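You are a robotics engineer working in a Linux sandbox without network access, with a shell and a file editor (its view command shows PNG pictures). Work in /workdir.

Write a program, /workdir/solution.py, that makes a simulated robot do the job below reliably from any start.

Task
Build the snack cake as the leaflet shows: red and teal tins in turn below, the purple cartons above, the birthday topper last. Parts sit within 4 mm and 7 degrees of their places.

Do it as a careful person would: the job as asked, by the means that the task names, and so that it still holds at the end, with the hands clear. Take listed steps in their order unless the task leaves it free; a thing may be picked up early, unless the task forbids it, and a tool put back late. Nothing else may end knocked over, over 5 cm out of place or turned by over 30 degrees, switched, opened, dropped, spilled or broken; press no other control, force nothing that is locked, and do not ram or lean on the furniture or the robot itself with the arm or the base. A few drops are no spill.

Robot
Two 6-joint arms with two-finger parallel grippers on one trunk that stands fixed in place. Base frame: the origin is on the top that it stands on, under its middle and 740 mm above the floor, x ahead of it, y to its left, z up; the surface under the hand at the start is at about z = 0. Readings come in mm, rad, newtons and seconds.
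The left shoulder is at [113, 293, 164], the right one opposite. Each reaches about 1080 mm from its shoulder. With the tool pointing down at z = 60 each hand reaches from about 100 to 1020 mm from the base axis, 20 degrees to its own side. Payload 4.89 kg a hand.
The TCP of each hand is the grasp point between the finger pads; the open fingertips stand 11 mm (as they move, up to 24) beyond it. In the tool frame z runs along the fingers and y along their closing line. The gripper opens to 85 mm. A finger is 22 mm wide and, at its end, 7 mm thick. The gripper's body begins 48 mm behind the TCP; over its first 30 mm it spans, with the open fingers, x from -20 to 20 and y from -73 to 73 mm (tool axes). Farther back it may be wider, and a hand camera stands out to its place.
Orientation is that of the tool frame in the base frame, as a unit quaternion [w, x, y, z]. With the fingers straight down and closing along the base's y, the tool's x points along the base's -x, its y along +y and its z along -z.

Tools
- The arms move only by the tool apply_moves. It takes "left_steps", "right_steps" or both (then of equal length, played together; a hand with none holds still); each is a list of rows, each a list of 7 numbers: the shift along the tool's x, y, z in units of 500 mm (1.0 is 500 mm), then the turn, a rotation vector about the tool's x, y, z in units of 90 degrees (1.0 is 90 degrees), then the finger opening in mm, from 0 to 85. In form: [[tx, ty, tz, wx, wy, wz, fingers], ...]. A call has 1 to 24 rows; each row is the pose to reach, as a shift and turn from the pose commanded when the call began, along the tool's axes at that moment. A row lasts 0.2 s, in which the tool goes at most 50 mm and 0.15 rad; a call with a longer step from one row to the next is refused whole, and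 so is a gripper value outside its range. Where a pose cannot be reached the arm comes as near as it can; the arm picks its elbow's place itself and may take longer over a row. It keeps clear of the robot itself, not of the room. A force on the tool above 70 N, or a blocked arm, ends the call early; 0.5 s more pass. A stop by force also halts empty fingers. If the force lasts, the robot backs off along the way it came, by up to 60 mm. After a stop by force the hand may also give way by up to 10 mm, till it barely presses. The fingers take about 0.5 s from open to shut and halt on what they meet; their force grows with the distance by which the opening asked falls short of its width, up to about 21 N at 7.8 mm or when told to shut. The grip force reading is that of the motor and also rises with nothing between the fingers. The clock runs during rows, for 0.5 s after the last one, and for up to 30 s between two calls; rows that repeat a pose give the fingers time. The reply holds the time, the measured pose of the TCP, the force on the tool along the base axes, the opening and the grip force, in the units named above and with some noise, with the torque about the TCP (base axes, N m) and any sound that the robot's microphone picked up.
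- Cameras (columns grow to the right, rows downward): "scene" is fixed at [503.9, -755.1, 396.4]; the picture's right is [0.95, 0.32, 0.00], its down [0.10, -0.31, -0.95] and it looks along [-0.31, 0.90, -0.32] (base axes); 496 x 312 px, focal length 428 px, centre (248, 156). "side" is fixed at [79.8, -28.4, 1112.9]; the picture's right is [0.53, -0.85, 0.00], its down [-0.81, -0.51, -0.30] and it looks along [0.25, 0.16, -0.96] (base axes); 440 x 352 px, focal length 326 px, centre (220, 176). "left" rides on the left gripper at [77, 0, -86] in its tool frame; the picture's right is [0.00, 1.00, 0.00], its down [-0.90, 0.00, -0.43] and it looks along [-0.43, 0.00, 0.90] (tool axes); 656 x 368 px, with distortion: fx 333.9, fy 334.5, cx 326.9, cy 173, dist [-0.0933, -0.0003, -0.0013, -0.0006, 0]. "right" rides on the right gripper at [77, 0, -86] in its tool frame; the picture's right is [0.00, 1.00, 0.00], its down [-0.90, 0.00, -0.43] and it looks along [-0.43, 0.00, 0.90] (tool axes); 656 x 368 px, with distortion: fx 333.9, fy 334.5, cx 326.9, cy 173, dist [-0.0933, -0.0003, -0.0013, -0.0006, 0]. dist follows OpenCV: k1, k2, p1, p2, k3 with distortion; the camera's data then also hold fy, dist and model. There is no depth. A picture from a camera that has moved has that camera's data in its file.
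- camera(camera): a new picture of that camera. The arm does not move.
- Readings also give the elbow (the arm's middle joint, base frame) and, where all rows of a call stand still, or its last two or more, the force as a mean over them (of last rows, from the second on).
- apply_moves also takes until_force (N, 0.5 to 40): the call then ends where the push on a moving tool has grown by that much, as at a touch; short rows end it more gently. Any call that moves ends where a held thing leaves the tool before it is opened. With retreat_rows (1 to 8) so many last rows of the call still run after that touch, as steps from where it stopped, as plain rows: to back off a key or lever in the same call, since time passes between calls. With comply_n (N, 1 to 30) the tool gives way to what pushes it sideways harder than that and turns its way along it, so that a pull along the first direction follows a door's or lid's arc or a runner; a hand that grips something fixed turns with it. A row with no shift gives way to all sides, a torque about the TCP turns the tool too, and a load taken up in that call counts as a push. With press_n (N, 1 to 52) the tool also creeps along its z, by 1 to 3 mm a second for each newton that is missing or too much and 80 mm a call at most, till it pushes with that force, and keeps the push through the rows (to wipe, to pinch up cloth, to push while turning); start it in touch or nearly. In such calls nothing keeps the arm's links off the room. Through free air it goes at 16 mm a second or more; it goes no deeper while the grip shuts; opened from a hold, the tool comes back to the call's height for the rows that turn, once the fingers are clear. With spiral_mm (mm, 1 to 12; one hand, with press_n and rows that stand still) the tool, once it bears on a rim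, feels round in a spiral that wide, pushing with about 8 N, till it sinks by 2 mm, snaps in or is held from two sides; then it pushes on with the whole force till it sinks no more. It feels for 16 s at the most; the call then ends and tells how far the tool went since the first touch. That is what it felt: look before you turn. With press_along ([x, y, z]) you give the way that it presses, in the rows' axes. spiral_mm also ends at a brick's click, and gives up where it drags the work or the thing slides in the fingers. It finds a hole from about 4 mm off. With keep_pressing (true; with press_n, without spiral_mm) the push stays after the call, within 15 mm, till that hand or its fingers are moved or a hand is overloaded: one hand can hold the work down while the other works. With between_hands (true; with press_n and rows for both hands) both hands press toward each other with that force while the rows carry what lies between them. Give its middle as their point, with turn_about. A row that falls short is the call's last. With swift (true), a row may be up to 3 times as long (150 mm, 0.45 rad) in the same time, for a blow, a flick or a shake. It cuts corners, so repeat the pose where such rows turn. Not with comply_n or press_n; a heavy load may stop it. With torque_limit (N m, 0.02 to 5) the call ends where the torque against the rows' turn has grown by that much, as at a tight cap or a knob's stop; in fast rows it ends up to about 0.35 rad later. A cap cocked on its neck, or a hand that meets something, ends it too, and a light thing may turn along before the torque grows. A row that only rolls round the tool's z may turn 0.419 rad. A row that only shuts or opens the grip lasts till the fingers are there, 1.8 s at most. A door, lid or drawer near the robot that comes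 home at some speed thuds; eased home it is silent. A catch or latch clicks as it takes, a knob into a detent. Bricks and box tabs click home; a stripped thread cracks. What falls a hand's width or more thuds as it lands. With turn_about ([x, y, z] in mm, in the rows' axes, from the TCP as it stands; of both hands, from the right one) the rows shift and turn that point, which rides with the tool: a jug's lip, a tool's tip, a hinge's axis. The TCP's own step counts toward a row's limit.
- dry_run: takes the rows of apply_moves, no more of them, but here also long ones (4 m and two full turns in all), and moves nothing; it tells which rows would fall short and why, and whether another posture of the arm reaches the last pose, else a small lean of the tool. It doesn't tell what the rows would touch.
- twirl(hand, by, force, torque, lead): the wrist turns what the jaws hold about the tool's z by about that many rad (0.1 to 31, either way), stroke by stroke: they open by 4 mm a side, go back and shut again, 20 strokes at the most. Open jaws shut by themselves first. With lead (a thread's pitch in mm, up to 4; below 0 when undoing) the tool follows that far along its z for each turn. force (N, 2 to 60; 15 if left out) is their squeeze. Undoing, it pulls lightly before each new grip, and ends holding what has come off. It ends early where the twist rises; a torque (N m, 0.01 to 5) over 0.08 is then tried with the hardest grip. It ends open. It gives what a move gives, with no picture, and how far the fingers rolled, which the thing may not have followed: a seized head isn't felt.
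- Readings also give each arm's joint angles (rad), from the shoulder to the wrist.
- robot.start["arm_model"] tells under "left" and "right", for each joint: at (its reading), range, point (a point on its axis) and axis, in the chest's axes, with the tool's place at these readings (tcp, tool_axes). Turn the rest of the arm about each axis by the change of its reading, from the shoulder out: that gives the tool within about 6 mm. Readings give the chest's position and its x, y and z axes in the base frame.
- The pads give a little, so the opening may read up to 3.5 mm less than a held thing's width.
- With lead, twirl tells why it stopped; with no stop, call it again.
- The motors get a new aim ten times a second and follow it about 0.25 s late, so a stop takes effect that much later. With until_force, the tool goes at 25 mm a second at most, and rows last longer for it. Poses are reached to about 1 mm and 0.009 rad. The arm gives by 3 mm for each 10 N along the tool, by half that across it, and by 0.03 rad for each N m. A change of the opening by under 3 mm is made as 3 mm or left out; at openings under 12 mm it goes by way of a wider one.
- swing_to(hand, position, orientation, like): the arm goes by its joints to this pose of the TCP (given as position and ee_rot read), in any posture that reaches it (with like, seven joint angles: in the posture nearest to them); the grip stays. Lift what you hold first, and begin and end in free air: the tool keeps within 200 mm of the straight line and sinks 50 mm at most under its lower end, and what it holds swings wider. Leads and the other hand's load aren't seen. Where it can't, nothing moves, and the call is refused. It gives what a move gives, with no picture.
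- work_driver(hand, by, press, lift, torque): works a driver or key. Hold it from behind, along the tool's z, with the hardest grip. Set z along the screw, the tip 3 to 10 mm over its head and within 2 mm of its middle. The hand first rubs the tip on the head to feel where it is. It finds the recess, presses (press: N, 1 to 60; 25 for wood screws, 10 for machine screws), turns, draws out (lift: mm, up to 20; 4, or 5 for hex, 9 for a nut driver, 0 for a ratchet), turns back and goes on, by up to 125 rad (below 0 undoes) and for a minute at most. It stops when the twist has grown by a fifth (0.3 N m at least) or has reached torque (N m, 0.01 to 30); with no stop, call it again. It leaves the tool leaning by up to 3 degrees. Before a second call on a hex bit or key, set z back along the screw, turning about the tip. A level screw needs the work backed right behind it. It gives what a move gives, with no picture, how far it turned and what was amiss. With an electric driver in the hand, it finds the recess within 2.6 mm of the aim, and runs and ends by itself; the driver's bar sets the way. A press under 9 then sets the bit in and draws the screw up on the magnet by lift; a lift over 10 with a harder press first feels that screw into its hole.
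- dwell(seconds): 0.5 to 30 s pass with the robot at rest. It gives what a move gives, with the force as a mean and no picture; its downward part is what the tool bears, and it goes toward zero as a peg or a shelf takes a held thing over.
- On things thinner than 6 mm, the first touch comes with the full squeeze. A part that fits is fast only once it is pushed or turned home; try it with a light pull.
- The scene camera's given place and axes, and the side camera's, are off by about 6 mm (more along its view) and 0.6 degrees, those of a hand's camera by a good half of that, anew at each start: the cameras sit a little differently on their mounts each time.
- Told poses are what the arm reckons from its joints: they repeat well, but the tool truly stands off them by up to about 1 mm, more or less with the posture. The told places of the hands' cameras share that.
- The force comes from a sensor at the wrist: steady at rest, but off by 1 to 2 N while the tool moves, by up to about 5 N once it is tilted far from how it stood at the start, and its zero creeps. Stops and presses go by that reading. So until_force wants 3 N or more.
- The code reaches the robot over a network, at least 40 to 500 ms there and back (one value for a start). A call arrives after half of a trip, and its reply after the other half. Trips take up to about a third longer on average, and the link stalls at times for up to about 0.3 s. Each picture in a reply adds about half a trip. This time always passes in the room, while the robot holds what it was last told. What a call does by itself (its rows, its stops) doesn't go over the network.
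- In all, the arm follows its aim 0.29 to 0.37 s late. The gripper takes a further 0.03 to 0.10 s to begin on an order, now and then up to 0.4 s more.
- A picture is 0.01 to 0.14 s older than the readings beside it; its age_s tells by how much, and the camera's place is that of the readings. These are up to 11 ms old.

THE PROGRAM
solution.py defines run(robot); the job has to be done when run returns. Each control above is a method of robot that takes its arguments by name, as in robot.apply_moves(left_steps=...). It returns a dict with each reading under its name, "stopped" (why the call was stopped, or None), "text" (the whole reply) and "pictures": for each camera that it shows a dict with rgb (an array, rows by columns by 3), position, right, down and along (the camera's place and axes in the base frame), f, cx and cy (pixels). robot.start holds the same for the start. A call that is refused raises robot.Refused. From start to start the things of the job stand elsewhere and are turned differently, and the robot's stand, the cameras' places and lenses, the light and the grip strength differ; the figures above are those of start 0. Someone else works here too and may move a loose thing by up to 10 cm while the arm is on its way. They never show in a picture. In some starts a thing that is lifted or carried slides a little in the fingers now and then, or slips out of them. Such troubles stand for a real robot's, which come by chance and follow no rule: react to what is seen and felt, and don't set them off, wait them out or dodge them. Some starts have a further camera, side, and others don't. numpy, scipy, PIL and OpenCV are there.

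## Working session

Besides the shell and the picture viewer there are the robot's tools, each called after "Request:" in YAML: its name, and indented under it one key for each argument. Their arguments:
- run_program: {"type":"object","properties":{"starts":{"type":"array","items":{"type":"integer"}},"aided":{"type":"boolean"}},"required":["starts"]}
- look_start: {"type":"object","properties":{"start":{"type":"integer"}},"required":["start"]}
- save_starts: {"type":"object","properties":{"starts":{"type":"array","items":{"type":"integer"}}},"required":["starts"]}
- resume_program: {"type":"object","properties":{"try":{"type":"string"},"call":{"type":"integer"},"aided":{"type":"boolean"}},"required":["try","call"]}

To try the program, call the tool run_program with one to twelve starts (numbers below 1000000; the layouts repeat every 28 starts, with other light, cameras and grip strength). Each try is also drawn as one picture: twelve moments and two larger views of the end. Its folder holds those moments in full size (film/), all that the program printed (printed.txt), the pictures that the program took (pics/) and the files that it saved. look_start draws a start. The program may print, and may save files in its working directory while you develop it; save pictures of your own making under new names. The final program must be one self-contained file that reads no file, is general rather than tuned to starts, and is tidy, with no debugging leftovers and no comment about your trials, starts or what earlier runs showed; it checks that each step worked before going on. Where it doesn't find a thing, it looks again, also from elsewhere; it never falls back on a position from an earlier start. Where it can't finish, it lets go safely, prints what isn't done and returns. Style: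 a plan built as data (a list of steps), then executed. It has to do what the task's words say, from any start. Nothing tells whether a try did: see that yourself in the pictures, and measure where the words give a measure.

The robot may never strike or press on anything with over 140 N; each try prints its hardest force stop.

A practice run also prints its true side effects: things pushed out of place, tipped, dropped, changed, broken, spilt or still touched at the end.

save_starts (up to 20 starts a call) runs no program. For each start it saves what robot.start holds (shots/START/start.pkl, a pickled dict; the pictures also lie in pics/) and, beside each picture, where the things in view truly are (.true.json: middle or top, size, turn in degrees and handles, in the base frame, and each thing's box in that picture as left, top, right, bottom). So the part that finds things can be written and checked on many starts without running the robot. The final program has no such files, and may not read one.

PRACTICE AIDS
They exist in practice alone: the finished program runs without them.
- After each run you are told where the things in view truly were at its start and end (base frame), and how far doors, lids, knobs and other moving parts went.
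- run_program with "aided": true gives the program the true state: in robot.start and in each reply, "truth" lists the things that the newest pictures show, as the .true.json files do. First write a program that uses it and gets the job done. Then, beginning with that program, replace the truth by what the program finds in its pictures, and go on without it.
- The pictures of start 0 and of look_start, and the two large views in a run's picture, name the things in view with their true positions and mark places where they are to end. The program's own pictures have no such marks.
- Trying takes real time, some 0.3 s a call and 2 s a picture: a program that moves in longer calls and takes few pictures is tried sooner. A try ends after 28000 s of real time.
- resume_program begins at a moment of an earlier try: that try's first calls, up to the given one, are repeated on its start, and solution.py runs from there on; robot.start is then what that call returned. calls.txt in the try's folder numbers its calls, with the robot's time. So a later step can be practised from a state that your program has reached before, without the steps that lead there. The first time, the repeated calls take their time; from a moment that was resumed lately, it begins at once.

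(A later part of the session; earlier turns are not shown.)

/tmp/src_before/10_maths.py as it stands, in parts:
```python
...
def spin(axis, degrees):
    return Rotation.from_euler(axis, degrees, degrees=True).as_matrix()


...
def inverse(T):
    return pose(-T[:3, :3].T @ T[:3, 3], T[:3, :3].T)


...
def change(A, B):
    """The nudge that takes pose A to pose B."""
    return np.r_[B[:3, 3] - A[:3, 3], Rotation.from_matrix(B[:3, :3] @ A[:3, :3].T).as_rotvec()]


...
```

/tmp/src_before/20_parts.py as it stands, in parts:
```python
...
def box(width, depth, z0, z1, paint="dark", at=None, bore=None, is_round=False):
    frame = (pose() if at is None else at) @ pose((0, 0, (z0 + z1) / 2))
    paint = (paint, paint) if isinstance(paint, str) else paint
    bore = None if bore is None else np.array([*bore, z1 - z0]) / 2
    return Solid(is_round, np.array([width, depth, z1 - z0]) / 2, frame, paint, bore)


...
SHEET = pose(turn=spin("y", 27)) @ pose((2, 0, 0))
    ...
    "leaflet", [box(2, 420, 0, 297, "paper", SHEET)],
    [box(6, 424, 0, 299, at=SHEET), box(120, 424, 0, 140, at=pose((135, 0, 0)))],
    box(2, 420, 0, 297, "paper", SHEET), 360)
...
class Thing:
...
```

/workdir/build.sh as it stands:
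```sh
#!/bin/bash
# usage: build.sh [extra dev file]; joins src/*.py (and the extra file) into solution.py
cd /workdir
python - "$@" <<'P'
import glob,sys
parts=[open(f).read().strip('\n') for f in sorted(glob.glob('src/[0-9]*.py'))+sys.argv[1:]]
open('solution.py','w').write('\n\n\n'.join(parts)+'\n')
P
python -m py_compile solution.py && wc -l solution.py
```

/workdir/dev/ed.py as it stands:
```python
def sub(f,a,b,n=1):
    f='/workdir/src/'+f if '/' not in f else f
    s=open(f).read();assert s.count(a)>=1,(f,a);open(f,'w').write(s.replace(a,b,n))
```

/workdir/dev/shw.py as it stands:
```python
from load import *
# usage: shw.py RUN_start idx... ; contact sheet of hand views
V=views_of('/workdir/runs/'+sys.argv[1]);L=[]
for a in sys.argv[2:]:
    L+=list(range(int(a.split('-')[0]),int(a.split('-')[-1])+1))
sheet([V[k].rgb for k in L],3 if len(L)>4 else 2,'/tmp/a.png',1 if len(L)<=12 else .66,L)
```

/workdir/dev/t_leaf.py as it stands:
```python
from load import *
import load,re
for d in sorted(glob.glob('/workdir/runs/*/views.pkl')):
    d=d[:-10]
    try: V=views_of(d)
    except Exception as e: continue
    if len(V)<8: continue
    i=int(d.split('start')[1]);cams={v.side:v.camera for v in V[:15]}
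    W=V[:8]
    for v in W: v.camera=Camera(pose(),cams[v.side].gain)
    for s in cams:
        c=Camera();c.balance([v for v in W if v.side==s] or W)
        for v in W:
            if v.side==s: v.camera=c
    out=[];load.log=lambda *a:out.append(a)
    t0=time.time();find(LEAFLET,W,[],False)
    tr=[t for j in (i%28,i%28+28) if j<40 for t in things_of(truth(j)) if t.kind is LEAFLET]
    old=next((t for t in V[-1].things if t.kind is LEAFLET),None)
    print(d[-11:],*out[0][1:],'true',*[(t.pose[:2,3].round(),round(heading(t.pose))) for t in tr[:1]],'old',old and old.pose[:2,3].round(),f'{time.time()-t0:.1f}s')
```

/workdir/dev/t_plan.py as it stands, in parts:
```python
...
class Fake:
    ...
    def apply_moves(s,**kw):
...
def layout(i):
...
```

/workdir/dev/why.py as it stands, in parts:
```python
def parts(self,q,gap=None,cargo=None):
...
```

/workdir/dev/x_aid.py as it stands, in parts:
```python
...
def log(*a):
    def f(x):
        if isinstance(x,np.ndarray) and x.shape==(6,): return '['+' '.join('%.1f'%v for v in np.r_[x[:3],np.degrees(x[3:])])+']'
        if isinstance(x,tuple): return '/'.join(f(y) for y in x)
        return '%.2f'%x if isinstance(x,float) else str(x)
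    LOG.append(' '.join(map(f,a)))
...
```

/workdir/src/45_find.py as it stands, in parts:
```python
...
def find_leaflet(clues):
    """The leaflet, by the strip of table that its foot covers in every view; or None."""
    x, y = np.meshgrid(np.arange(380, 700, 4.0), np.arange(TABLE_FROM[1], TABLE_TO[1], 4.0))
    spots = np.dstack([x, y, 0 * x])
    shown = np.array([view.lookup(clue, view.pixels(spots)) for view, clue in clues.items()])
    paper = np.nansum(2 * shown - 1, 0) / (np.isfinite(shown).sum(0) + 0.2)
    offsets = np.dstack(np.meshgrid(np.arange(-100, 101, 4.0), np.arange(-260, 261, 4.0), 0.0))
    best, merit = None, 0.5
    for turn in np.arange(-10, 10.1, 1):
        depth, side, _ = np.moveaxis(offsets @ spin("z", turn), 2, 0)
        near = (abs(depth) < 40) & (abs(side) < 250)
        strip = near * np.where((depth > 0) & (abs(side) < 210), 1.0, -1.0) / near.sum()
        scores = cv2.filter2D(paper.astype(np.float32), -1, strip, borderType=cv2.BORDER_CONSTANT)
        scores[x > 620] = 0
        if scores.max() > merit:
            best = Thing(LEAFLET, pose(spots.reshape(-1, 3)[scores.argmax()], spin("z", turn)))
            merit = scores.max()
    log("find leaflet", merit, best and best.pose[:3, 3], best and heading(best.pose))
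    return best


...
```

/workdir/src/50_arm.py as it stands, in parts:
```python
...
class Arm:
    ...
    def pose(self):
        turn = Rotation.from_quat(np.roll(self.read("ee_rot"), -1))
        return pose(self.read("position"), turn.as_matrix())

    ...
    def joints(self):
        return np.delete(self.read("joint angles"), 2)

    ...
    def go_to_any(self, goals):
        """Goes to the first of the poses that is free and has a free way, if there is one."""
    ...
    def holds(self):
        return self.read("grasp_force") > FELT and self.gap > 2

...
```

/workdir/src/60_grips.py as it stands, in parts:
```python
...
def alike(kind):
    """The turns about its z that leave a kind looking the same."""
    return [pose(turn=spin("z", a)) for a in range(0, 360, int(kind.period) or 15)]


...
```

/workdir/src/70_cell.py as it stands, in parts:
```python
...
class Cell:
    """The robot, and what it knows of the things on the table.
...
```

View /tmp/a.png

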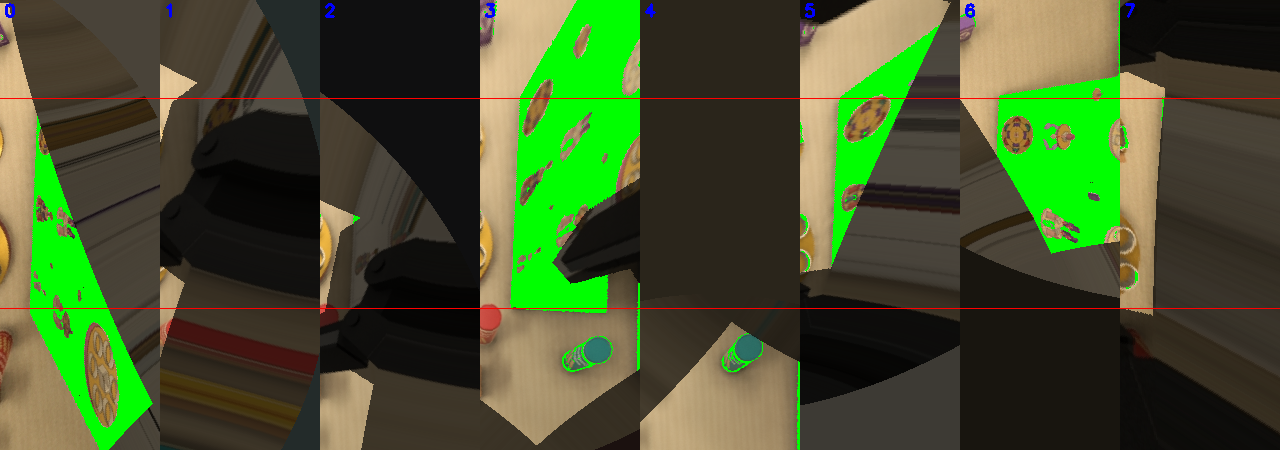

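```bash
cd /workdir/dev && python - <<'E'
from ed import sub
f='45_find.py'
sub(f,'near = (abs(depth) < 40) & (abs(side) < 250)','near = (abs(depth) < 18) & (abs(side) < 250)')
sub(f,'np.arange(-100, 101, 4.0)','np.arange(-64, 65, 4.0)')
sub('20_parts.py','[box(6, 424, 0, 299, at=SHEET), box(120, 424, 0, 140, at=pose((135, 0, 0)))]','[box(6, 434, 0, 299, at=SHEET), box(120, 434, 0, 140, at=pose((135, 0, 0)))]')
E
OMP_NUM_THREADS=1 python t_leaf.py | cut -c1-100 | awk '{$1=$1};1' | sed 's/array//;s/0000000[0-9]*//'; grep -n "" ../runs/040_start5/log.txt | sed -n '/== top tier/,$p' | cut -c1-170
```

```text
/009_start1 0.84809166 [524. 100. 0.] 0.0 true (([528., 100.]), 0) old [528. 100.] 0.2s
/010_start1 0.78349423 [528. 100. 0.] 0.0 true (([528., 100.]), 0) old [528. 100.] 0.2s
/023_start1 0.85027176 [524. 100. 0.] 0.0 true (([528., 100.]), 0) old [528. 100.] 0.2s
/025_start0 0.7959723 [520. -12. 0.] 0.0 true (([517., -6.]), -1) old None 0.2s
025_start58 0.8142832 [524. 40. 0.] -3. true (([524., 41.]), -2) old None 0
025_start59 0.8201191 [520. 40. 0.] -3. true (([520., 37.]), -3) old None 0
025_start60 0.7965277 [512. -8. 0.] 2.0 true (([512., -12.]), 2) old None 0.2s
025_start61 0.87429416 [536. -16. 0.] 0.0 true (([536., -12.]), 0) old None 0.2s
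025_start62 0.6809612 [528. 488. 0.] 0.0 true old None 0.2s
025_start65 0.8128918 [532. 396. 0.] 0.0 true old None 0.2s
025_start66 0.7480663 [444. 112. 0.] 2.0 true (([448., 107.]), 2) old None 0.2s
025_start67 0.79291815 [528. 420. 0.] -1.0 true old None 0.2s
025_start69 0.7214949 [520. 492. 0.] 0.0 true old None 0.2s
025_start74 0.7801663 [500. 292. 0.] 6. true old None 0.2s
025_start82 0.8135575 [540. 12. 0.] -1.0 true old None 0.2s
/033_start0 0.73034006 [520. -4. 0.] 0.0 true (([517., -6.]), -1) old [518. -13.] 0.2s
/033_start3 0.7346056 [520. 36. 0.] -3. true (([520., 37.]), -3) old [520.
/038_start0 0.72875106 [520. -4. 0.] 0.0 true (([517., -6.]), -1) old [518. -13.] 0.2s
/038_start1 0.7590428 [528. 96. 0.] 0.0 true (([528., 100.]), 0) old [532. 105.] 0.2s
/038_start3 0.7394541 [520. 36. 0.] -3. true (([520., 37.]), -3) old [522.
/039_start1 0.761538 [528. 100. 0.] 0.0 true (([528., 100.]), 0) old [532. 105.] 0.2s
039_start57 0.7504329 [524. 92. 0.] 0.0 true (([528., 100.]), 0) old [527. 99.] 0.2s
040_start10 0.70526063 [448. 104. 0.] 2.0 true (([448., 107.]), 2) old [449. 107.] 0.2s
040_start13 0.69632375 [528. 500. 0.] 0.0 true old [535. 501.] 0.2s
040_start17 0.6596717 [476. 52. 0.] 0.0 true old [477. 48.] 0.2s
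/040_start4 0.7553467 [516. -12. 0.] 2.0 true (([512., -12.]), 2) old [515. -11.] 0.2s
/040_start5 0.8079762 [532. -4. 0.] 0.0 true (([536., -12.]), 0) old [534. -12.] 0.2s
/040_start6 0.8124629 [528. 496. 0.] 0.0 true old None 0.2s
251:== top tier True right 6.21 0.00 587.00 #107
252:  see top tier 0.84/210 [0.2 1.5 0.6 0.0 0.0 -0.6] #108
253:  see top tier 0.95/343 [0.1 0.3 0.2 0.0 0.0 -0.2]
254:  gap 25.90 21.1 #109
255:  see top tier 0.88/236 [-0.2 0.0 0.0 0.0 0.0 0.0]
256:  gripped [ 369.3  -412.9     0.87] 55.27
257:TROUBLE the right arm was stopped: stopped in row 4 (right hand): the held thing left the tool; the commanded pose is now the measured one #110
258:find top tier 1.78 [ 367.02 -415.62    0.02] 0.00
259:== top tier True right 6.21 0.00 608.00 #111
260:  see top tier 0.86/209 [1.1 0.7 0.6 0.0 0.0 -2.0] #112
261:  see top tier 0.96/339 [-0.2 0.3 0.1 0.0 0.0 0.3]
262:  gap 25.90 21.4 #113
263:  see top tier 0.91/242 [-0.1 0.0 0.0 0.0 0.0 -0.0]
264:  gripped [ 367.32 -415.36    0.72] -34.53
265:  load 0.75 [-0.5 0.1 9.5 0.2 0.2 0.1] 6.7 #114
266:  cake 0.75/807 [-1.8 -0.9 -0.0 0.0 0.0 -0.1]
267:  base 0.86/281 [-0.1 0.3 0.5 0.0 0.0 -0.2]
268:  load 0.69 [0.0 0.0 0.0 0.0 0.0 0.0] 6.4 #115
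269:  cake 0.82/527 [0.1 -0.1 0.7 0.0 0.0 -0.0]
270:  base 0.90/166 [-0.0 -0.0 0.1 0.0 0.0 -0.2]
271:  load 0.78 [0.0 0.0 0.0 0.0 0.0 0.0] 6.8 #116
272:  in [-0.6 -0.3 -1.1 -0.1 -0.1 -0.1] [0.3 0.1 1.2] #117
273:  placed 1.00/232 [-0.6 -0.4 -0.7 0.0 0.3 -0.1]
274:== topper True left 5.31 30.00 644.70 #118
275:  see topper 0.97/176 [-0.0 -0.9 -0.0 0.0 0.0 -0.3] #119
276:  see topper 0.92/229 [-0.2 0.3 0.2 0.0 0.0 0.1]
277:  gap 4.00 22.9 #120
278:  see topper 0.89/198 [-0.3 -0.2 0.0 0.0 0.0 -0.2]
279:  gripped [409.81 304.22   4.76] 124.95
280:  load 0.92 [0.0 0.0 0.0 0.0 0.0 0.0] 23.0 #121
281:  cake 0.88/492 [1.4 0.4 -1.3 0.0 0.0 0.1]
282:  base 0.92/214 [0.0 0.1 -0.0 0.0 -0.0 -0.0]
283:  load 0.93 [0.0 0.0 0.0 0.0 0.0 0.0] 23.2 #122
284:  cake 0.92/272 [0.2 0.1 0.0 0.0 0.0 -0.0]
285:  base 0.93/207 [0.1 0.0 0.1 0.1 -0.1 0.0]
286:  load 0.90 [0.0 0.0 0.0 0.0 0.0 0.0] 23.0 #123
287:  in [0.5 -0.6 -1.0 -0.2 0.4 -0.1] [-0.2 -0.5  3.9] #124
288:  placed 0.92/65 [-0.3 -4.3 -0.8 1.2 -0.5 -0.1]
289:TROUBLE the topper does not sit right
290:TROUBLE no arm can bring the topper to its place
291:TROUBLE no arm can bring the topper to its place
292:TROUBLE no arm can bring the topper to its place
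293:TROUBLE no arm can bring the topper to its place
294:END ['topper'] 680.60
```

```bash
cd /workdir/dev && python shw.py 040_start5 109-112 119-124 89-90
```

```text
(no output)
```

View /tmp/a.png

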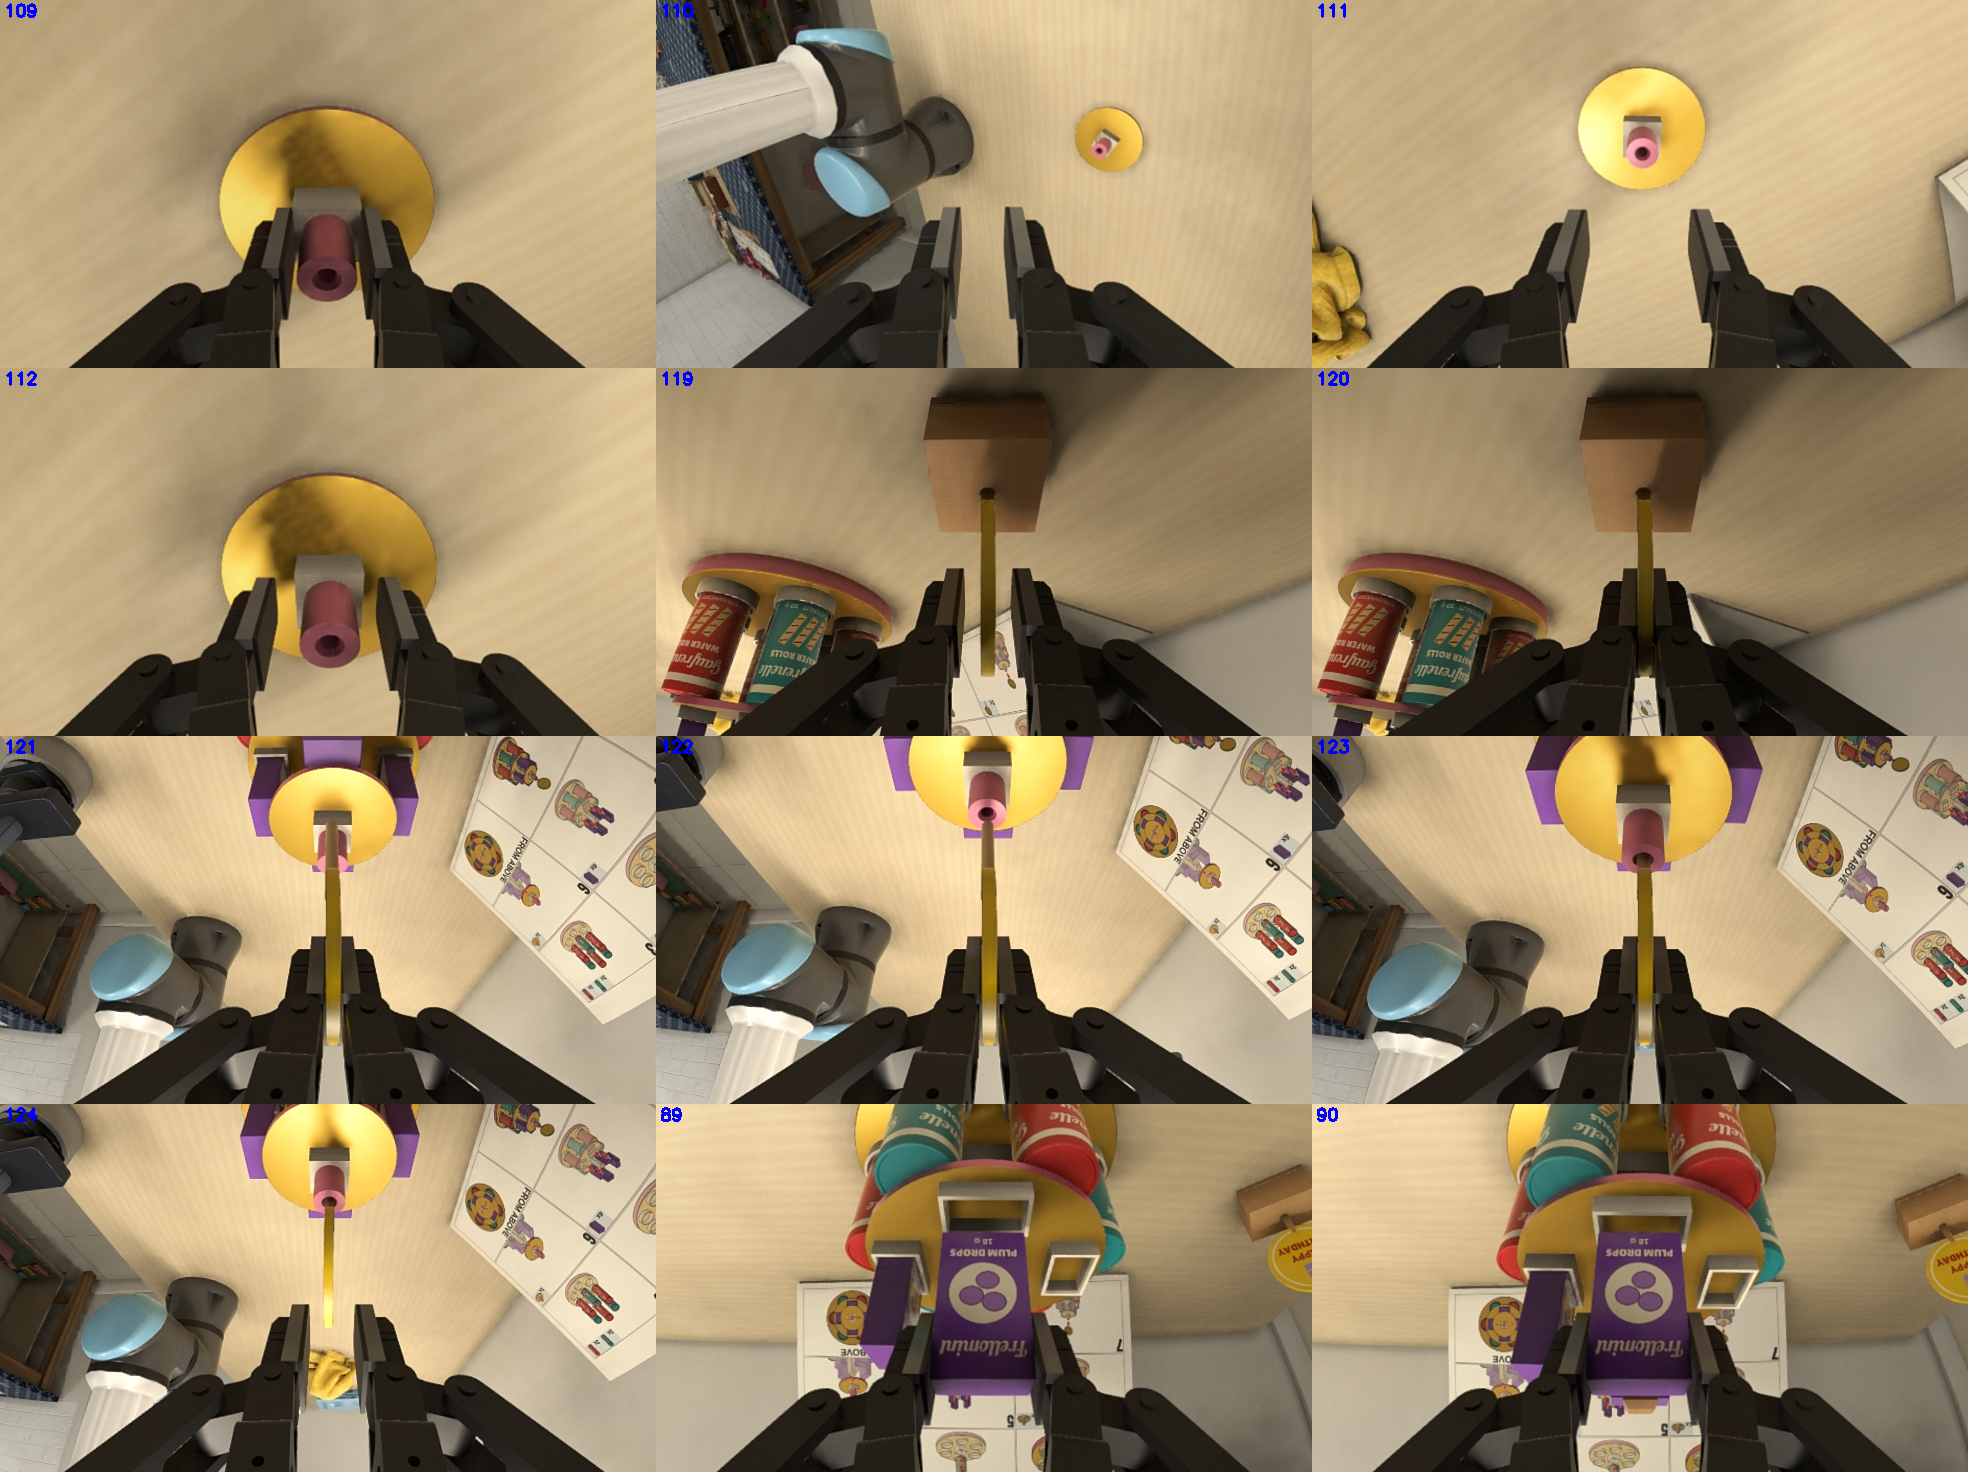

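```bash
cd /workdir && cat > solution.py <<'E'
import numpy as np
def run(robot):
    def show(r):
        c=robot.camera(camera='left')
        t=[t for t in c['truth'] if t['name']=='middle tier']
        print(r['clock'],r['left_position'],r['left_finger_gap'],r['left_grasp_force'],r['left_force'],t and (t[0]['centre'],t[0]['tilt']),(r['stopped'] or '')[:60])
    for k in range(4):
        show(robot.apply_moves(left_steps=[[0,0,-.08,0,0,0,18]]*3))
    for k in range(5):
        show(robot.apply_moves(left_steps=[[-.04,.08,0,0,0,0,18]]*3))
    for k in range(3):
        show(robot.dwell(seconds=1))
E
```

```text
(no output)
```

Request:
resume_program:
  try: "040_start10"
  call: 202
  aided: true

```text
start 10: the program ran to its end; ended at 445 s after 24 calls; force stops 0; side effects: none; picture: runs/042_start10/film.png
truly, at the start (base frame, mm): round cake board middle [301.0, 197.0, 19.0], turned -94.0 degrees; square pillar middle [218.0, 548.0, 52.0], turned -110.0 degrees; red wafer roll tin middle [145.0, 94.0, 45.0], turned 131.0 degrees; teal wafer roll tin middle [562.0, 421.0, 45.0], turned -3.0 degrees; red wafer roll tin middle [233.0, 442.0, 45.0], turned 45.0 degrees; teal wafer roll tin middle [277.0, 350.0, 45.0], turned -157.0 degrees; red wafer roll tin middle [386.0, 369.0, 45.0], turned -47.0 degrees; teal wafer roll tin middle [315.0, 570.0, 45.0], turned 6.0 degrees; middle tier middle [314.0, -20.0, 42.0], turned -99.0 degrees; plum drop carton middle [98.0, 253.0, 31.0], turned -147.0 degrees; plum drop carton middle [181.0, -155.0, 31.0], turned 75.0 degrees; plum drop carton middle [379.0, -222.0, 31.0], turned -19.0 degrees; plum drop carton middle [47.0, -266.0, 31.0], turned -52.0 degrees; top tier middle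 [250.0, -255.0, 22.0], turned -95.0 degrees; birthday topper middle [354.0, 464.0, 57.0], turned -90.0 degrees; ceiling light switch rocker middle [684.0, 550.0, 403.0], turned to 7.0 degrees (shut -7.0, open 7.0)
truly, at the end (base frame, mm): round cake board middle [301.0, 197.0, 19.0], turned -94.0 degrees; square pillar middle [302.0, 199.0, 69.0], turned -94.0 degrees; red wafer roll tin middle [362.0, 227.0, 61.0], turned 172.0 degrees; teal wafer roll tin middle [240.0, 168.0, 61.0], turned -7.0 degrees; red wafer roll tin middle [245.0, 235.0, 61.0], turned 41.0 degrees; teal wafer roll tin middle [306.0, 265.0, 61.0], turned -176.0 degrees; red wafer roll tin middle [299.0, 147.0, 65.0], turned -49.0 degrees; teal wafer roll tin middle [358.0, 160.0, 60.0], turned 3.0 degrees; middle tier middle [271.0, 50.0, 73.0], turned -92.0 degrees; plum drop carton middle [98.0, 253.0, 31.0], turned -147.0 degrees; plum drop carton middle [181.0, -155.0, 31.0], turned 75.0 degrees; plum drop carton middle [379.0, -222.0, 31.0], turned -19.0 degrees; plum drop carton middle [47.0, -266.0, 31.0], turned -52.0 degrees; top tier middle [250.0, -255.0, 22.0], turned -95.0 degrees; birthday topper middle [354.0, 464.0, 57.0], turned -90.0 degrees; leaflet middle [544.0, 110.0, 133.0], turned -88.0 degrees
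truly, parts that move: ceiling light switch rocker turns from -7 (shut) to 7 (open) degrees: 7 at the start, 7 to 7 on the way, 7 at the end
423.4 [217.1, -23.8, 96.8] 26.0 32.5 [0.0, -0.8, -1.0] ([217.0, -24.0, 81.0], 0) 
425.2 [217.3, -24.0, 136.8] 26.0 32.9 [-0.1, -0.4, -0.8] ([217.0, -24.0, 121.0], 0) 
427.3 [216.9, -23.7, 176.9] 26.0 32.1 [0.3, -0.3, -1.1] ([216.0, -24.0, 162.0], 0) 
429.1 [217.1, -24.0, 217.0] 26.0 32.5 [-0.2, -0.4, -1.5] ([217.0, -24.0, 202.0], 0) 
430.9 [241.9, 13.1, 216.4] 26.0 32.2 [0.0, -0.7, -1.2] ([242.0, 13.0, 201.0], 0) 
432.6 [267.9, 49.5, 217.0] 17.9 0.3 [-0.2, -0.7, 0.2] ([271.0, 50.0, 73.0], 32) stopped in row 3 (left hand): the held thing left the tool; 
434.4 [293.1, 86.3, 217.3] 17.9 0.0 [-0.2, -0.9, 0.4] ([271.0, 50.0, 73.0], 32) 
436.2 [318.4, 123.0, 216.9] 17.9 0.1 [0.0, -0.5, 0.0] ([271.0, 50.0, 73.0], 32) 
438.0 [344.0, 159.7, 216.7] 17.9 0.0 [-0.2, -1.4, 0.2] ([271.0, 50.0, 73.0], 32) 
440.0 [344.0, 159.7, 216.7] 17.9 0.0 [-0.1, -1.2, 0.3] ([271.0, 50.0, 73.0], 32) 
442.1 [344.1, 159.7, 216.7] 17.9 0.1 [-0.2, -1.1, 0.3] ([271.0, 50.0, 73.0], 32) 
444.1 [344.0, 159.7, 216.7] 17.9 0.1 [-0.2, -1.1, 0.4] ([271.0, 50.0, 73.0], 32)
```

```bash
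cd /workdir/dev && python shw.py 040_start13 88-94 110-114; grep -n "" ../runs/040_start13/log.txt | sed -n '/== carton True left.* 45.00/,$p' | cut -c1-150 | head -90 | grep -v "see \|touch"; grep -n "" ../runs/040_start17/log.txt | sed -n '/== carton True right.* 45.00/,$p' | cut -c1-150 | head -8
```

```text
184:== carton True left 19.86 45.00 453.10 #86
188:  gap 18.70 8.4 #88
190:  gripped [149.04 536.6    0.13] 30.14
191:  load 0.91 [-1.9 -0.0 0.0 0.0 -1.6 -0.1] 8.0 #89
192:  cake 0.75/787 [0.2 0.0 -0.2 0.0 0.0 -0.1]
193:  base 0.82/477 [0.2 -0.2 0.4 0.1 0.0 0.1]
194:  load 0.91 [0.0 0.0 0.0 0.0 0.0 0.0] 8.1 #90
195:  cake 0.78/463 [0.2 0.1 0.0 0.0 0.0 -0.2]
196:  base 0.78/282 [-0.0 0.1 0.1 -0.0 0.0 0.3]
197:  stop 21 stopped in row 10 (left hand): the force on the tool changed by as much as was asked; the 
198:  load 0.91 [1.1 0.0 -2.2 0.0 0.4 -0.0] 8.0 #91
199:  in [-1.1 -1.0 7.9 0.1 0.6 -0.0] [0.2 0.8 0.2]
200:  load 0.90 [-1.0 0.0 0.3 0.0 -0.8 -0.0] 7.7 #92
201:  cake 0.71/779 [-0.1 0.3 -0.1 0.0 0.0 -0.4]
202:  base 0.82/478 [0.1 -0.1 0.0 0.0 0.0 -0.1]
203:  load 0.90 [0.0 0.0 0.0 0.0 0.0 0.0] 8.0 #93
204:  cake 0.78/439 [0.2 -0.3 0.4 0.0 0.0 0.2]
205:  base 0.75/285 [0.0 0.1 0.2 -0.1 -0.0 0.1]
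206:  stop 21 stopped in row 9 (left hand): the force on the tool changed by as much as was asked; the c
207:  load 0.91 [-1.0 0.0 -3.7 0.0 -2.6 -0.1] 8.1 #94
208:  in [3.2 -1.9 8.0 -0.2 -3.2 0.1] [1.3 1.3 0.1]
209:  load 0.89 [0.0 0.0 0.0 0.0 0.0 0.0] 8.5 #95
210:  cake 0.70/760 [-0.4 -0.2 -0.5 0.0 0.0 -0.6]
211:  base 0.78/454 [0.1 -0.0 -0.0 0.0 0.0 -0.1]
212:  load 0.88 [0.0 0.0 0.0 0.0 0.0 0.0] 8.0 #96
213:  cake 0.72/427 [-0.1 0.2 -0.1 0.0 0.0 0.1]
214:  base 0.71/271 [-0.1 0.0 -0.1 -0.0 0.0 -0.1]
215:  stop 21 stopped in row 9 (left hand): the force on the tool changed by as much as was asked; the c
216:  load 0.87 [0.5 -0.1 0.9 0.0 1.3 -0.0] 8.5 #97
217:  in [-2.7 -2.0 7.1 -0.1 1.5 0.1] [0.2 1.5 0.1]
218:  load 0.88 [0.0 0.0 0.0 0.0 0.0 0.0] 8.8 #98
219:  cake 0.72/760 [0.2 -0.1 0.0 0.0 0.0 -0.5]
220:  base 0.80/462 [0.1 -0.0 0.1 0.0 0.0 -0.0]
221:  load 0.87 [0.0 0.0 0.0 0.0 0.0 0.0] 8.5 #99
222:  cake 0.72/452 [-0.2 0.2 0.1 0.0 0.0 -0.1]
223:  base 0.77/276 [-0.1 0.1 -0.1 -0.1 -0.0 0.1]
224:  stop 21 stopped in row 9 (left hand): the force on the tool changed by as much as was asked; the c
225:  load 0.89 [0.8 -0.0 0.3 -0.0 1.0 0.1] 8.3 #100
226:  in [-0.9 -1.2 7.4 0.1 1.1 -0.2] [0.5 0.7 0.6]
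227:  load 0.86 [-0.8 -0.1 -0.0 -0.0 -0.8 0.1] 8.5 #101
228:  cake 0.73/763 [-0.1 -0.2 0.0 0.0 0.0 0.6]
229:  base 0.83/474 [0.0 -0.0 -0.0 0.1 0.0 -0.1]
230:  load 0.87 [0.0 0.0 0.0 0.0 0.0 0.0] 8.8 #102
231:  cake 0.75/429 [0.1 0.1 0.2 0.0 0.0 -0.1]
232:  base 0.77/271 [-0.1 0.1 -0.2 -0.0 -0.0 -0.0]
233:  stop 21 stopped in row 9 (left hand): the force on the tool changed by as much as was asked; the c
234:  load 0.83 [0.9 0.0 0.0 0.0 1.3 0.0] 8.2 #103
235:  in [-2.8 -1.6 6.7 -0.0 1.2 0.3] [0.2 1.9 0. ]
236:TROUBLE the carton does not go into its place
237:  load 0.67 [0.0 0.0 0.0 0.0 0.0 0.0] 8.5 #104
238:  load 0.82 [0.0 0.0 0.0 0.0 0.0 0.0] 8.1 #105
239:  stop 0 stopped in row 8 (left hand): the force on the tool changed by as much as was asked; the c
240:  load 0.89 [0.9 -0.0 1.3 0.0 0.9 -0.1] 8.4 #106
241:  down [-1.9 0.7 1.8 0.3 0.5 -0.2] #107
243:== carton True left 3.76 0.00 574.40 #108
247:  gap 34.30 6.7 #110
249:  gripped [143.95  16.17  -0.34] -47.33
250:  load 0.96 [0.0 0.0 0.0 0.0 0.0 0.0] 6.2 #111
251:  cake 0.53/780 [-0.1 -0.2 0.2 0.0 0.0 1.2]
252:  base 0.89/290 [-0.0 -0.1 -0.2 0.0 -0.0 -1.4]
253:  load 0.91 [0.0 0.0 0.0 0.0 0.0 0.0] 6.1 #112
254:  cake 0.62/780 [0.2 0.0 -0.0 0.0 0.0 0.1]
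255:  base 0.88/280 [-0.0 -0.1 -0.0 0.1 0.0 -0.1]
256:  load 0.91 [0.0 0.0 0.0 0.0 0.0 0.0] 6.6 #113
257:  in [-0.2 -1.0 -1.4 -0.1 0.1 -0.0] [ 0.1 -0.1  2. ] #114
258:  placed 0.79/92 [-0.1 0.2 0.2 0.2 -0.2 0.0]
259:== carton True left 21.05 45.00 612.90 #115
263:  gap 18.70 7.8 #117
265:  gripped [182.07 370.84   0.26] 103.52
266:  load 0.91 [0.0 0.0 0.0 0.0 0.0 0.0] 7.8 #118
267:  cake 0.77/791 [-0.1 0.5 -0.2 0.0 0.0 0.2]
268:  base 0.85/500 [-0.1 0.0 0.2 -0.1 0.0 0.0]
269:  load 0.84 [0.0 0.0 0.0 0.0 0.0 0.0] 8.0 #119
270:  cake 0.81/459 [0.7 -0.7 -1.0 0.0 0.0 -0.5]
271:  base 0.85/214 [-0.3 0.3 0.5 -0.1 0.0 0.5]
272:  load 0.86 [0.0 0.0 0.0 0.0 0.0 0.0] 8.5 #120
273:  in [-0.7 -0.8 -0.8 0.0 0.1 -0.2] [1.3 1.  3.6] #121
227:== carton True right 21.18 45.00 525.30 #94
228:  see carton 0.68/90 [2.5 0.9 0.0 0.0 0.0 -1.5]
229:TROUBLE the right arm fell short
230:== carton True right 23.25 45.00 542.70 #95
231:  see carton 0.94/100 [0.7 -0.8 0.4 0.0 0.0 0.4]
232:TROUBLE the right arm fell short
233:== carton True right 41.17 45.00 563.20 #96
234:  see carton 0.97/73 [-0.1 1.1 0.1 0.0 0.0 -0.1]
```

View /tmp/a.png

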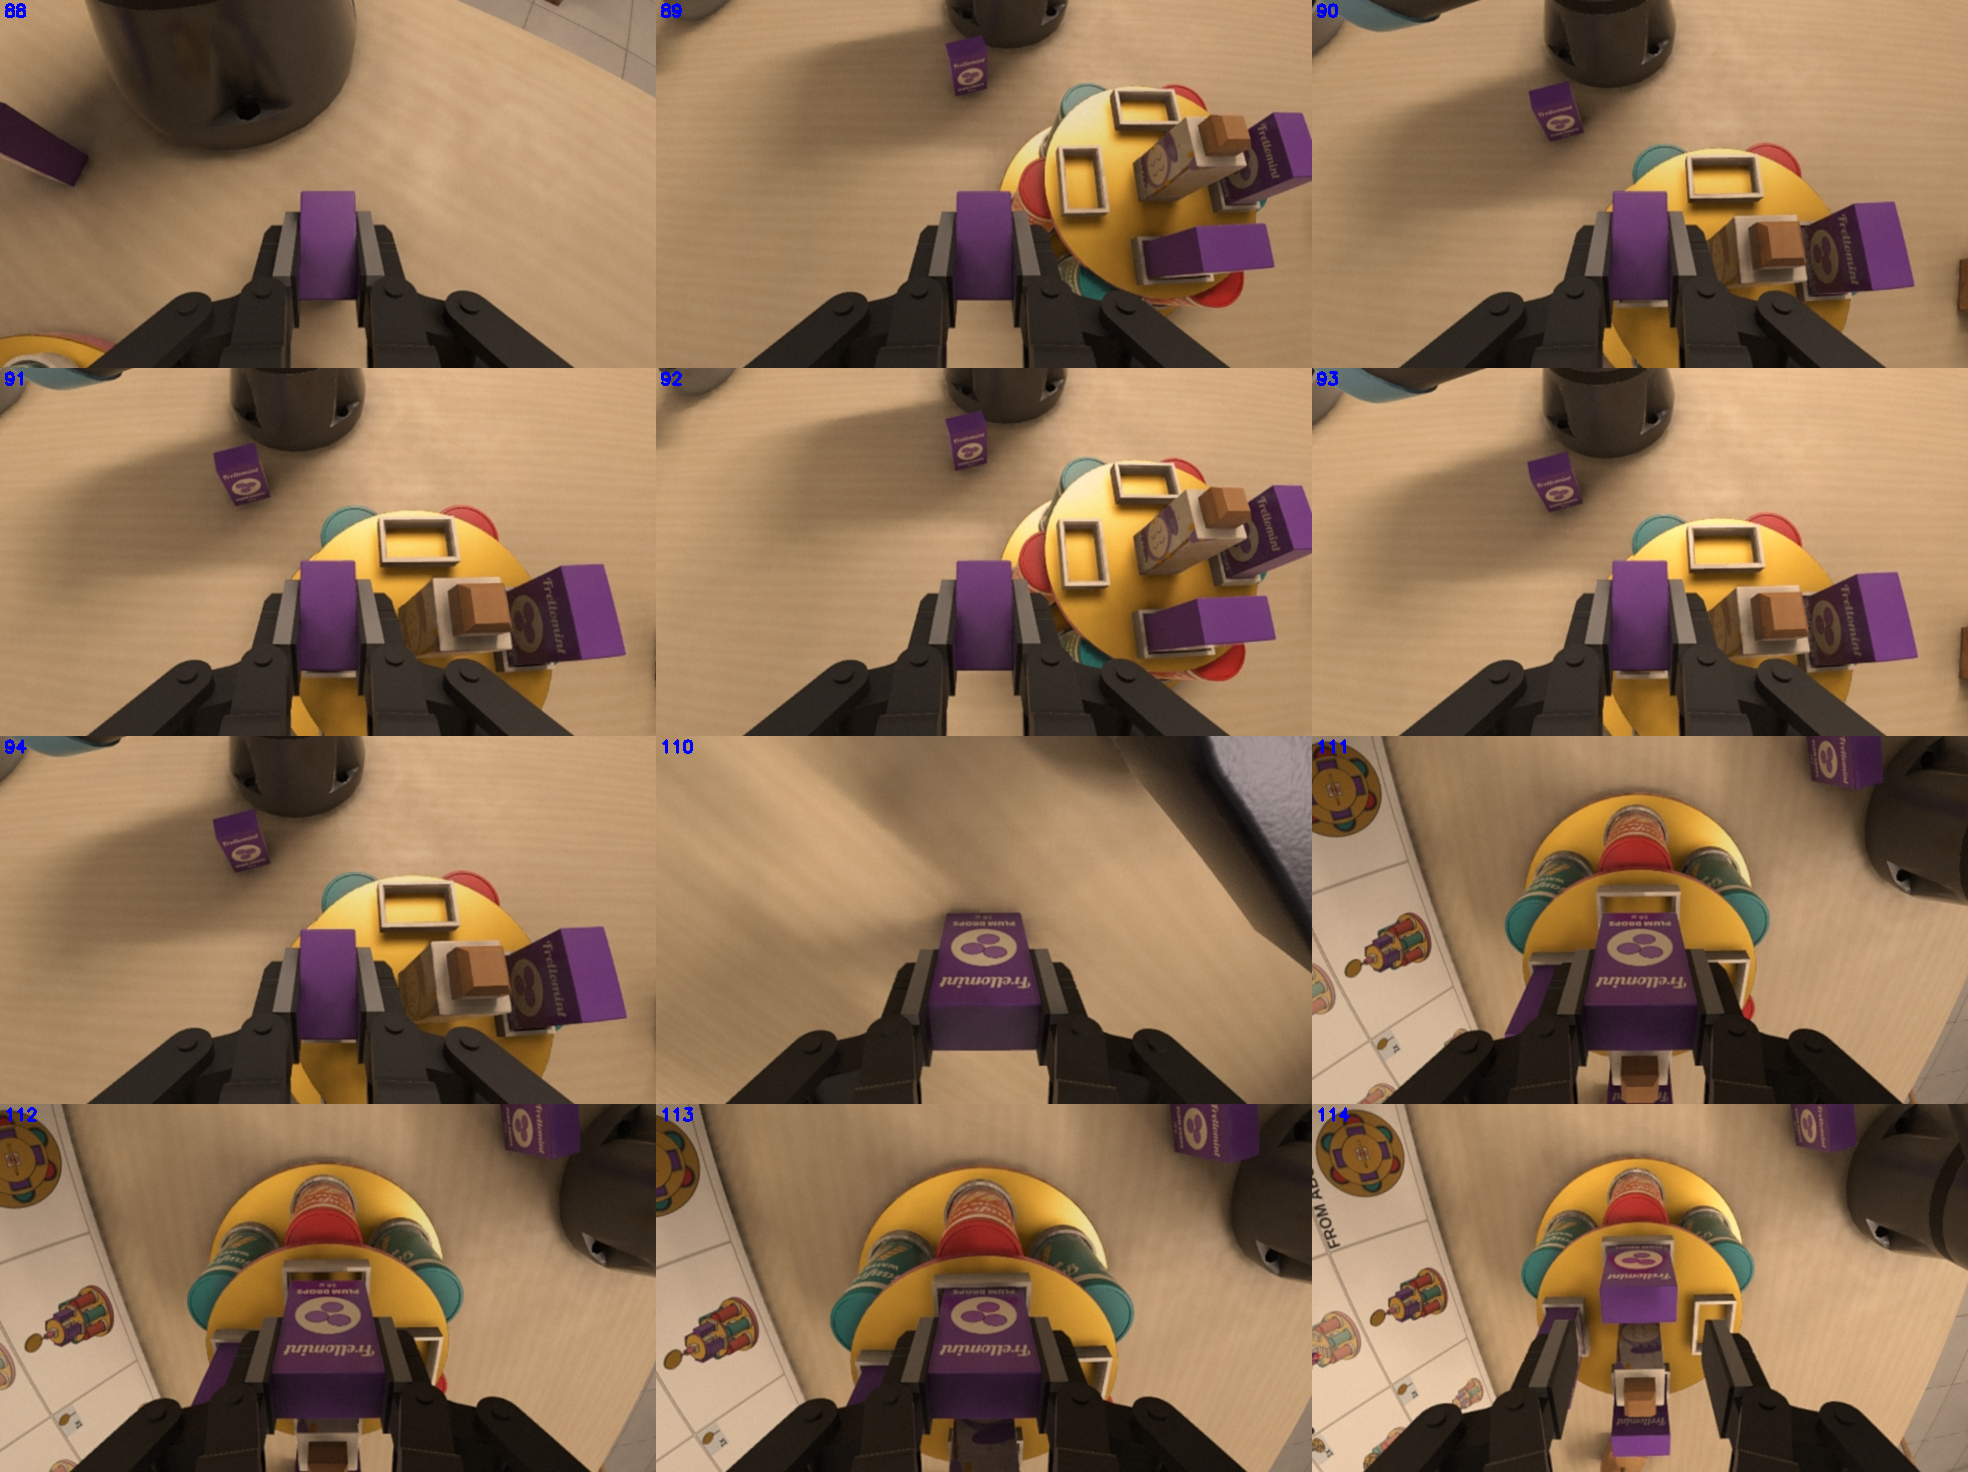

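```bash
cd /workdir && cat > dev/x_dry2.py <<'E'
import re
def _run(robot):
    cell=Cell(robot,[]);L,R=cell.arms
    t=Thing(CARTON,pose((70,-302,0),spin('z',105)));cell.things.append(t)
    n=0
    for arm in (R,L):
      if arm is L: R.go_to_any(R.linkage.layout(np.array([[-1.2,-.55,2.05,1.5,np.pi/2,0]]))[0])
      for tilt in (15,22,30,37,45,60,75):
        for cost,tool,w in holds(CARTON,tilt):
          for a in alike(CARTON):
           for side in (0,-6,6):
            T=t.pose@pose((side,0,0))@a@tool;q=arm.linkage.joints(T)
            if np.isnan(q).any() or abs(tool[2,3]-48)>9: continue
            p=parts(arm,q,w+14);k=min(p,key=p.get)
            if p[k]<-14: continue
            high=arm.linkage.joints(T@pose(-150*UP))
            if np.isnan(high).any(): continue
            way=list(arm.linkage.layout(np.linspace(arm.joints,high[0],10)[1:])[0])+[T@pose(-d*UP) for d in (100,60,30,15,0)]
            steps=[change(pose(),inverse(arm.aim)@X) for X in way]
            r=robot.dry_run(**{arm.side+'_steps':[[*map(float,np.r_[s[:3]/500,s[3:]/(np.pi/2)]),w+14.0] for s in steps]})
            if n<1: print({k:v for k,v in r.items() if k!='pictures'})
            n+=1
            log(arm.side,tilt,w,side,round(T[2,3]),k,round(p[k]),np.degrees(q[0,[0,5]]).round(),'|',r['text'][:260])
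E
(cat dev/why.py; cat dev/x_dry2.py) > /tmp/x.py && ./build.sh dev/x_aid.py /tmp/x.py
```

```text
1908 solution.py
```

Request:
run_program:
  starts: [20]
  aided: true

```text
start 20: the program ran to its end; ended at 21 s after 59 calls; force stops 0; side effects: none; picture: runs/043_start20/film.png
truly, at the start (base frame, mm): round cake board middle [340.0, -2.0, 19.0], turned -89.0 degrees; square pillar middle [493.0, 361.0, 52.0], turned 9.0 degrees; red wafer roll tin middle [377.0, 434.0, 45.0], turned -70.0 degrees; teal wafer roll tin middle [178.0, 87.0, 45.0], turned -137.0 degrees; red wafer roll tin middle [134.0, 9.0, 45.0], turned 99.0 degrees; teal wafer roll tin middle [188.0, 164.0, 45.0], turned -10.0 degrees; red wafer roll tin middle [316.0, 285.0, 45.0], turned 126.0 degrees; teal wafer roll tin middle [484.0, 148.0, 45.0], turned -86.0 degrees; middle tier middle [334.0, -398.0, 42.0], turned 115.0 degrees; plum drop carton middle [495.0, -39.0, 31.0], turned -83.0 degrees; plum drop carton middle [231.0, -224.0, 31.0], turned -105.0 degrees; plum drop carton middle [484.0, -234.0, 31.0], turned -86.0 degrees; plum drop carton middle [264.0, -156.0, 31.0], turned -52.0 degrees; top tier middle [88.0, -116.0, 22.0], turned -99.0 degrees; birthday topper middle [549.0, 278.0, 57.0], turned -116.0 degrees; ceiling light switch rocker middle [734.0, 400.0, 403.0], turned to 7.0 degrees (shut -7.0, open 7.0)
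truly, at the end (base frame, mm): round cake board middle [340.0, -2.0, 19.0], turned -89.0 degrees; square pillar middle [493.0, 361.0, 52.0], turned 9.0 degrees; red wafer roll tin middle [377.0, 434.0, 45.0], turned -70.0 degrees; teal wafer roll tin middle [178.0, 87.0, 45.0], turned -137.0 degrees; red wafer roll tin middle [134.0, 9.0, 45.0], turned 99.0 degrees; teal wafer roll tin middle [188.0, 164.0, 45.0], turned -10.0 degrees; red wafer roll tin middle [316.0, 285.0, 45.0], turned 126.0 degrees; teal wafer roll tin middle [484.0, 148.0, 45.0], turned -86.0 degrees; middle tier middle [334.0, -398.0, 42.0], turned 115.0 degrees; plum drop carton middle [495.0, -39.0, 31.0], turned -83.0 degrees; plum drop carton middle [231.0, -224.0, 31.0], turned -105.0 degrees; plum drop carton middle [484.0, -234.0, 31.0], turned -86.0 degrees; plum drop carton middle [264.0, -156.0, 31.0], turned -52.0 degrees; top tier middle [88.0, -116.0, 22.0], turned -99.0 degrees; birthday topper middle [549.0, 278.0, 57.0], turned -116.0 degrees; ceiling light switch rocker middle [734.0, 400.0, 403.0], turned to 7.0 degrees (shut -7.0, open 7.0)
truly, parts that move: ceiling light switch rocker turns from -7 (shut) to 7 (open) degrees: 7 at the start, 7 to 7 on the way, 7 at the end
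clear posture reaches the last pose from here; it does with the tool turned by [-0.436, 0.209, -0.192] rad about the base axes)", 'truth': [{'name': 'round cake board', 'centre': [340.0, -2.0, 19.0], 'size': [200.0, 200.0, 38.0], 'yaw': -89.0, 'tilt': 0, 'foot_top_z': [0.0, 38.0]}, {'name': 'square pillar', 'centre': [493.0, 361.0, 52.0], 'size': [30.0, 30.0, 104.0], 'yaw': 9.0, 'tilt': 0, 'foot_top_z': [0.0, 104.0]}, {'name': 'red wafer roll tin', 'centre': [377.0, 434.0, 45.0], 'size': [42.0, 42.0, 89.0], 'yaw': -70.0, 'tilt': 0, 'foot_top_z': [0.0, 89.0]}, {'name': 'teal wafer roll tin', 'centre': [178.0, 87.0, 45.0], 'size': [42.0, 42.0, 89.0], 'yaw': -137.0, 'tilt': 0, 'foot_top_z': [0.0, 89.0]}, {'name': 'red wafer roll tin', 'centre': [134.0, 9.0, 45.0], 'size': [42.0, 42.0, 89.0], 'yaw': 99.0, 'tilt': 0, 'foot_top_z': [0.0, 89.0]}, {'name': 'teal wafer roll tin', 'centre': [188.0, 164.0, 45.0], 'size': [42.0, 42.0, 89.0], 'yaw': -10.0, 'tilt': 0, 'foot_top_z': [0.0, 89.0]}, {'name': 'red wafer roll tin', 'centre': [316.0, 285.0, 45.0], 'size': [42.0, 42.0, 89.0], 'yaw': 126.0, 'tilt': 0, 'foot_top_z': [0.0, 89.0]}, {'name': 'teal wafer roll tin', 'centre': [484.0, 148.0, 45.0], 'size': [42.0, 42.0, 89.0], 'yaw': -86.0, 'tilt': 0, 'foot_top_z': [0.0, 89.0]}, {'name': 'middle tier', 'centre': [334.0, -398.0, 42.0], 'size': [144.0, 144.0, 83.0], 'yaw': 115.0, 'tilt': 0, 'foot_top_z': [0.0, 83.0]}, {'name': 'plum drop carton', 'centre': [495.0, -39.0, 31.0], 'size': [36.0, 20.0, 62.0], 'yaw': -83.0, 'tilt': 0, 'foot_top_z': [0.0, 62.0]}, {'name': 'plum drop carton', 'centre': [231.0, -224.0, 31.0], 'size': [36.0, 20.0, 62.0], 'yaw': -105.0, 'tilt': 0, 'foot_top_z': [0.0, 62.0]}, {'name': 'plum drop carton', 'centre': [484.0, -234.0, 31.0], 'size': [36.0, 20.0, 62.0],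 'yaw': -86.0, 'tilt': 0, 'foot_top_z': [0.0, 62.0]}, {'name': 'plum drop carton', 'centre': [264.0, -156.0, 31.0], 'size': [36.0, 20.0, 62.0], 'yaw': -52.0, 'tilt': 0, 'foot_top_z': [0.0, 62.0]}, {'name': 'top tier', 'centre': [88.0, -116.0, 22.0], 'size': [92.0, 92.0, 44.0], 'yaw': -99.0, 'tilt': 0, 'foot_top_z': [0.0, 44.0]}, {'name': 'birthday topper', 'centre': [549.0, 278.0, 57.0], 'size': [64.0, 6.0, 104.0], 'yaw': -116.0, 'tilt': 0, 'foot_top_z': [5.0, 109.0]}, {'name': 'ceiling light switch rocker', 'centre': [734.0, 400.0, 403.0], 'handles': [[734.0, 400.0, 383.0]], 'moves': 'turns', 'axis': [0.0, -1.0, 0.0], 'pivot': [735.0, 400.0, 403.0], 'now': 7.0, 'shut_open': [-7.0, 7.0]}]}
```

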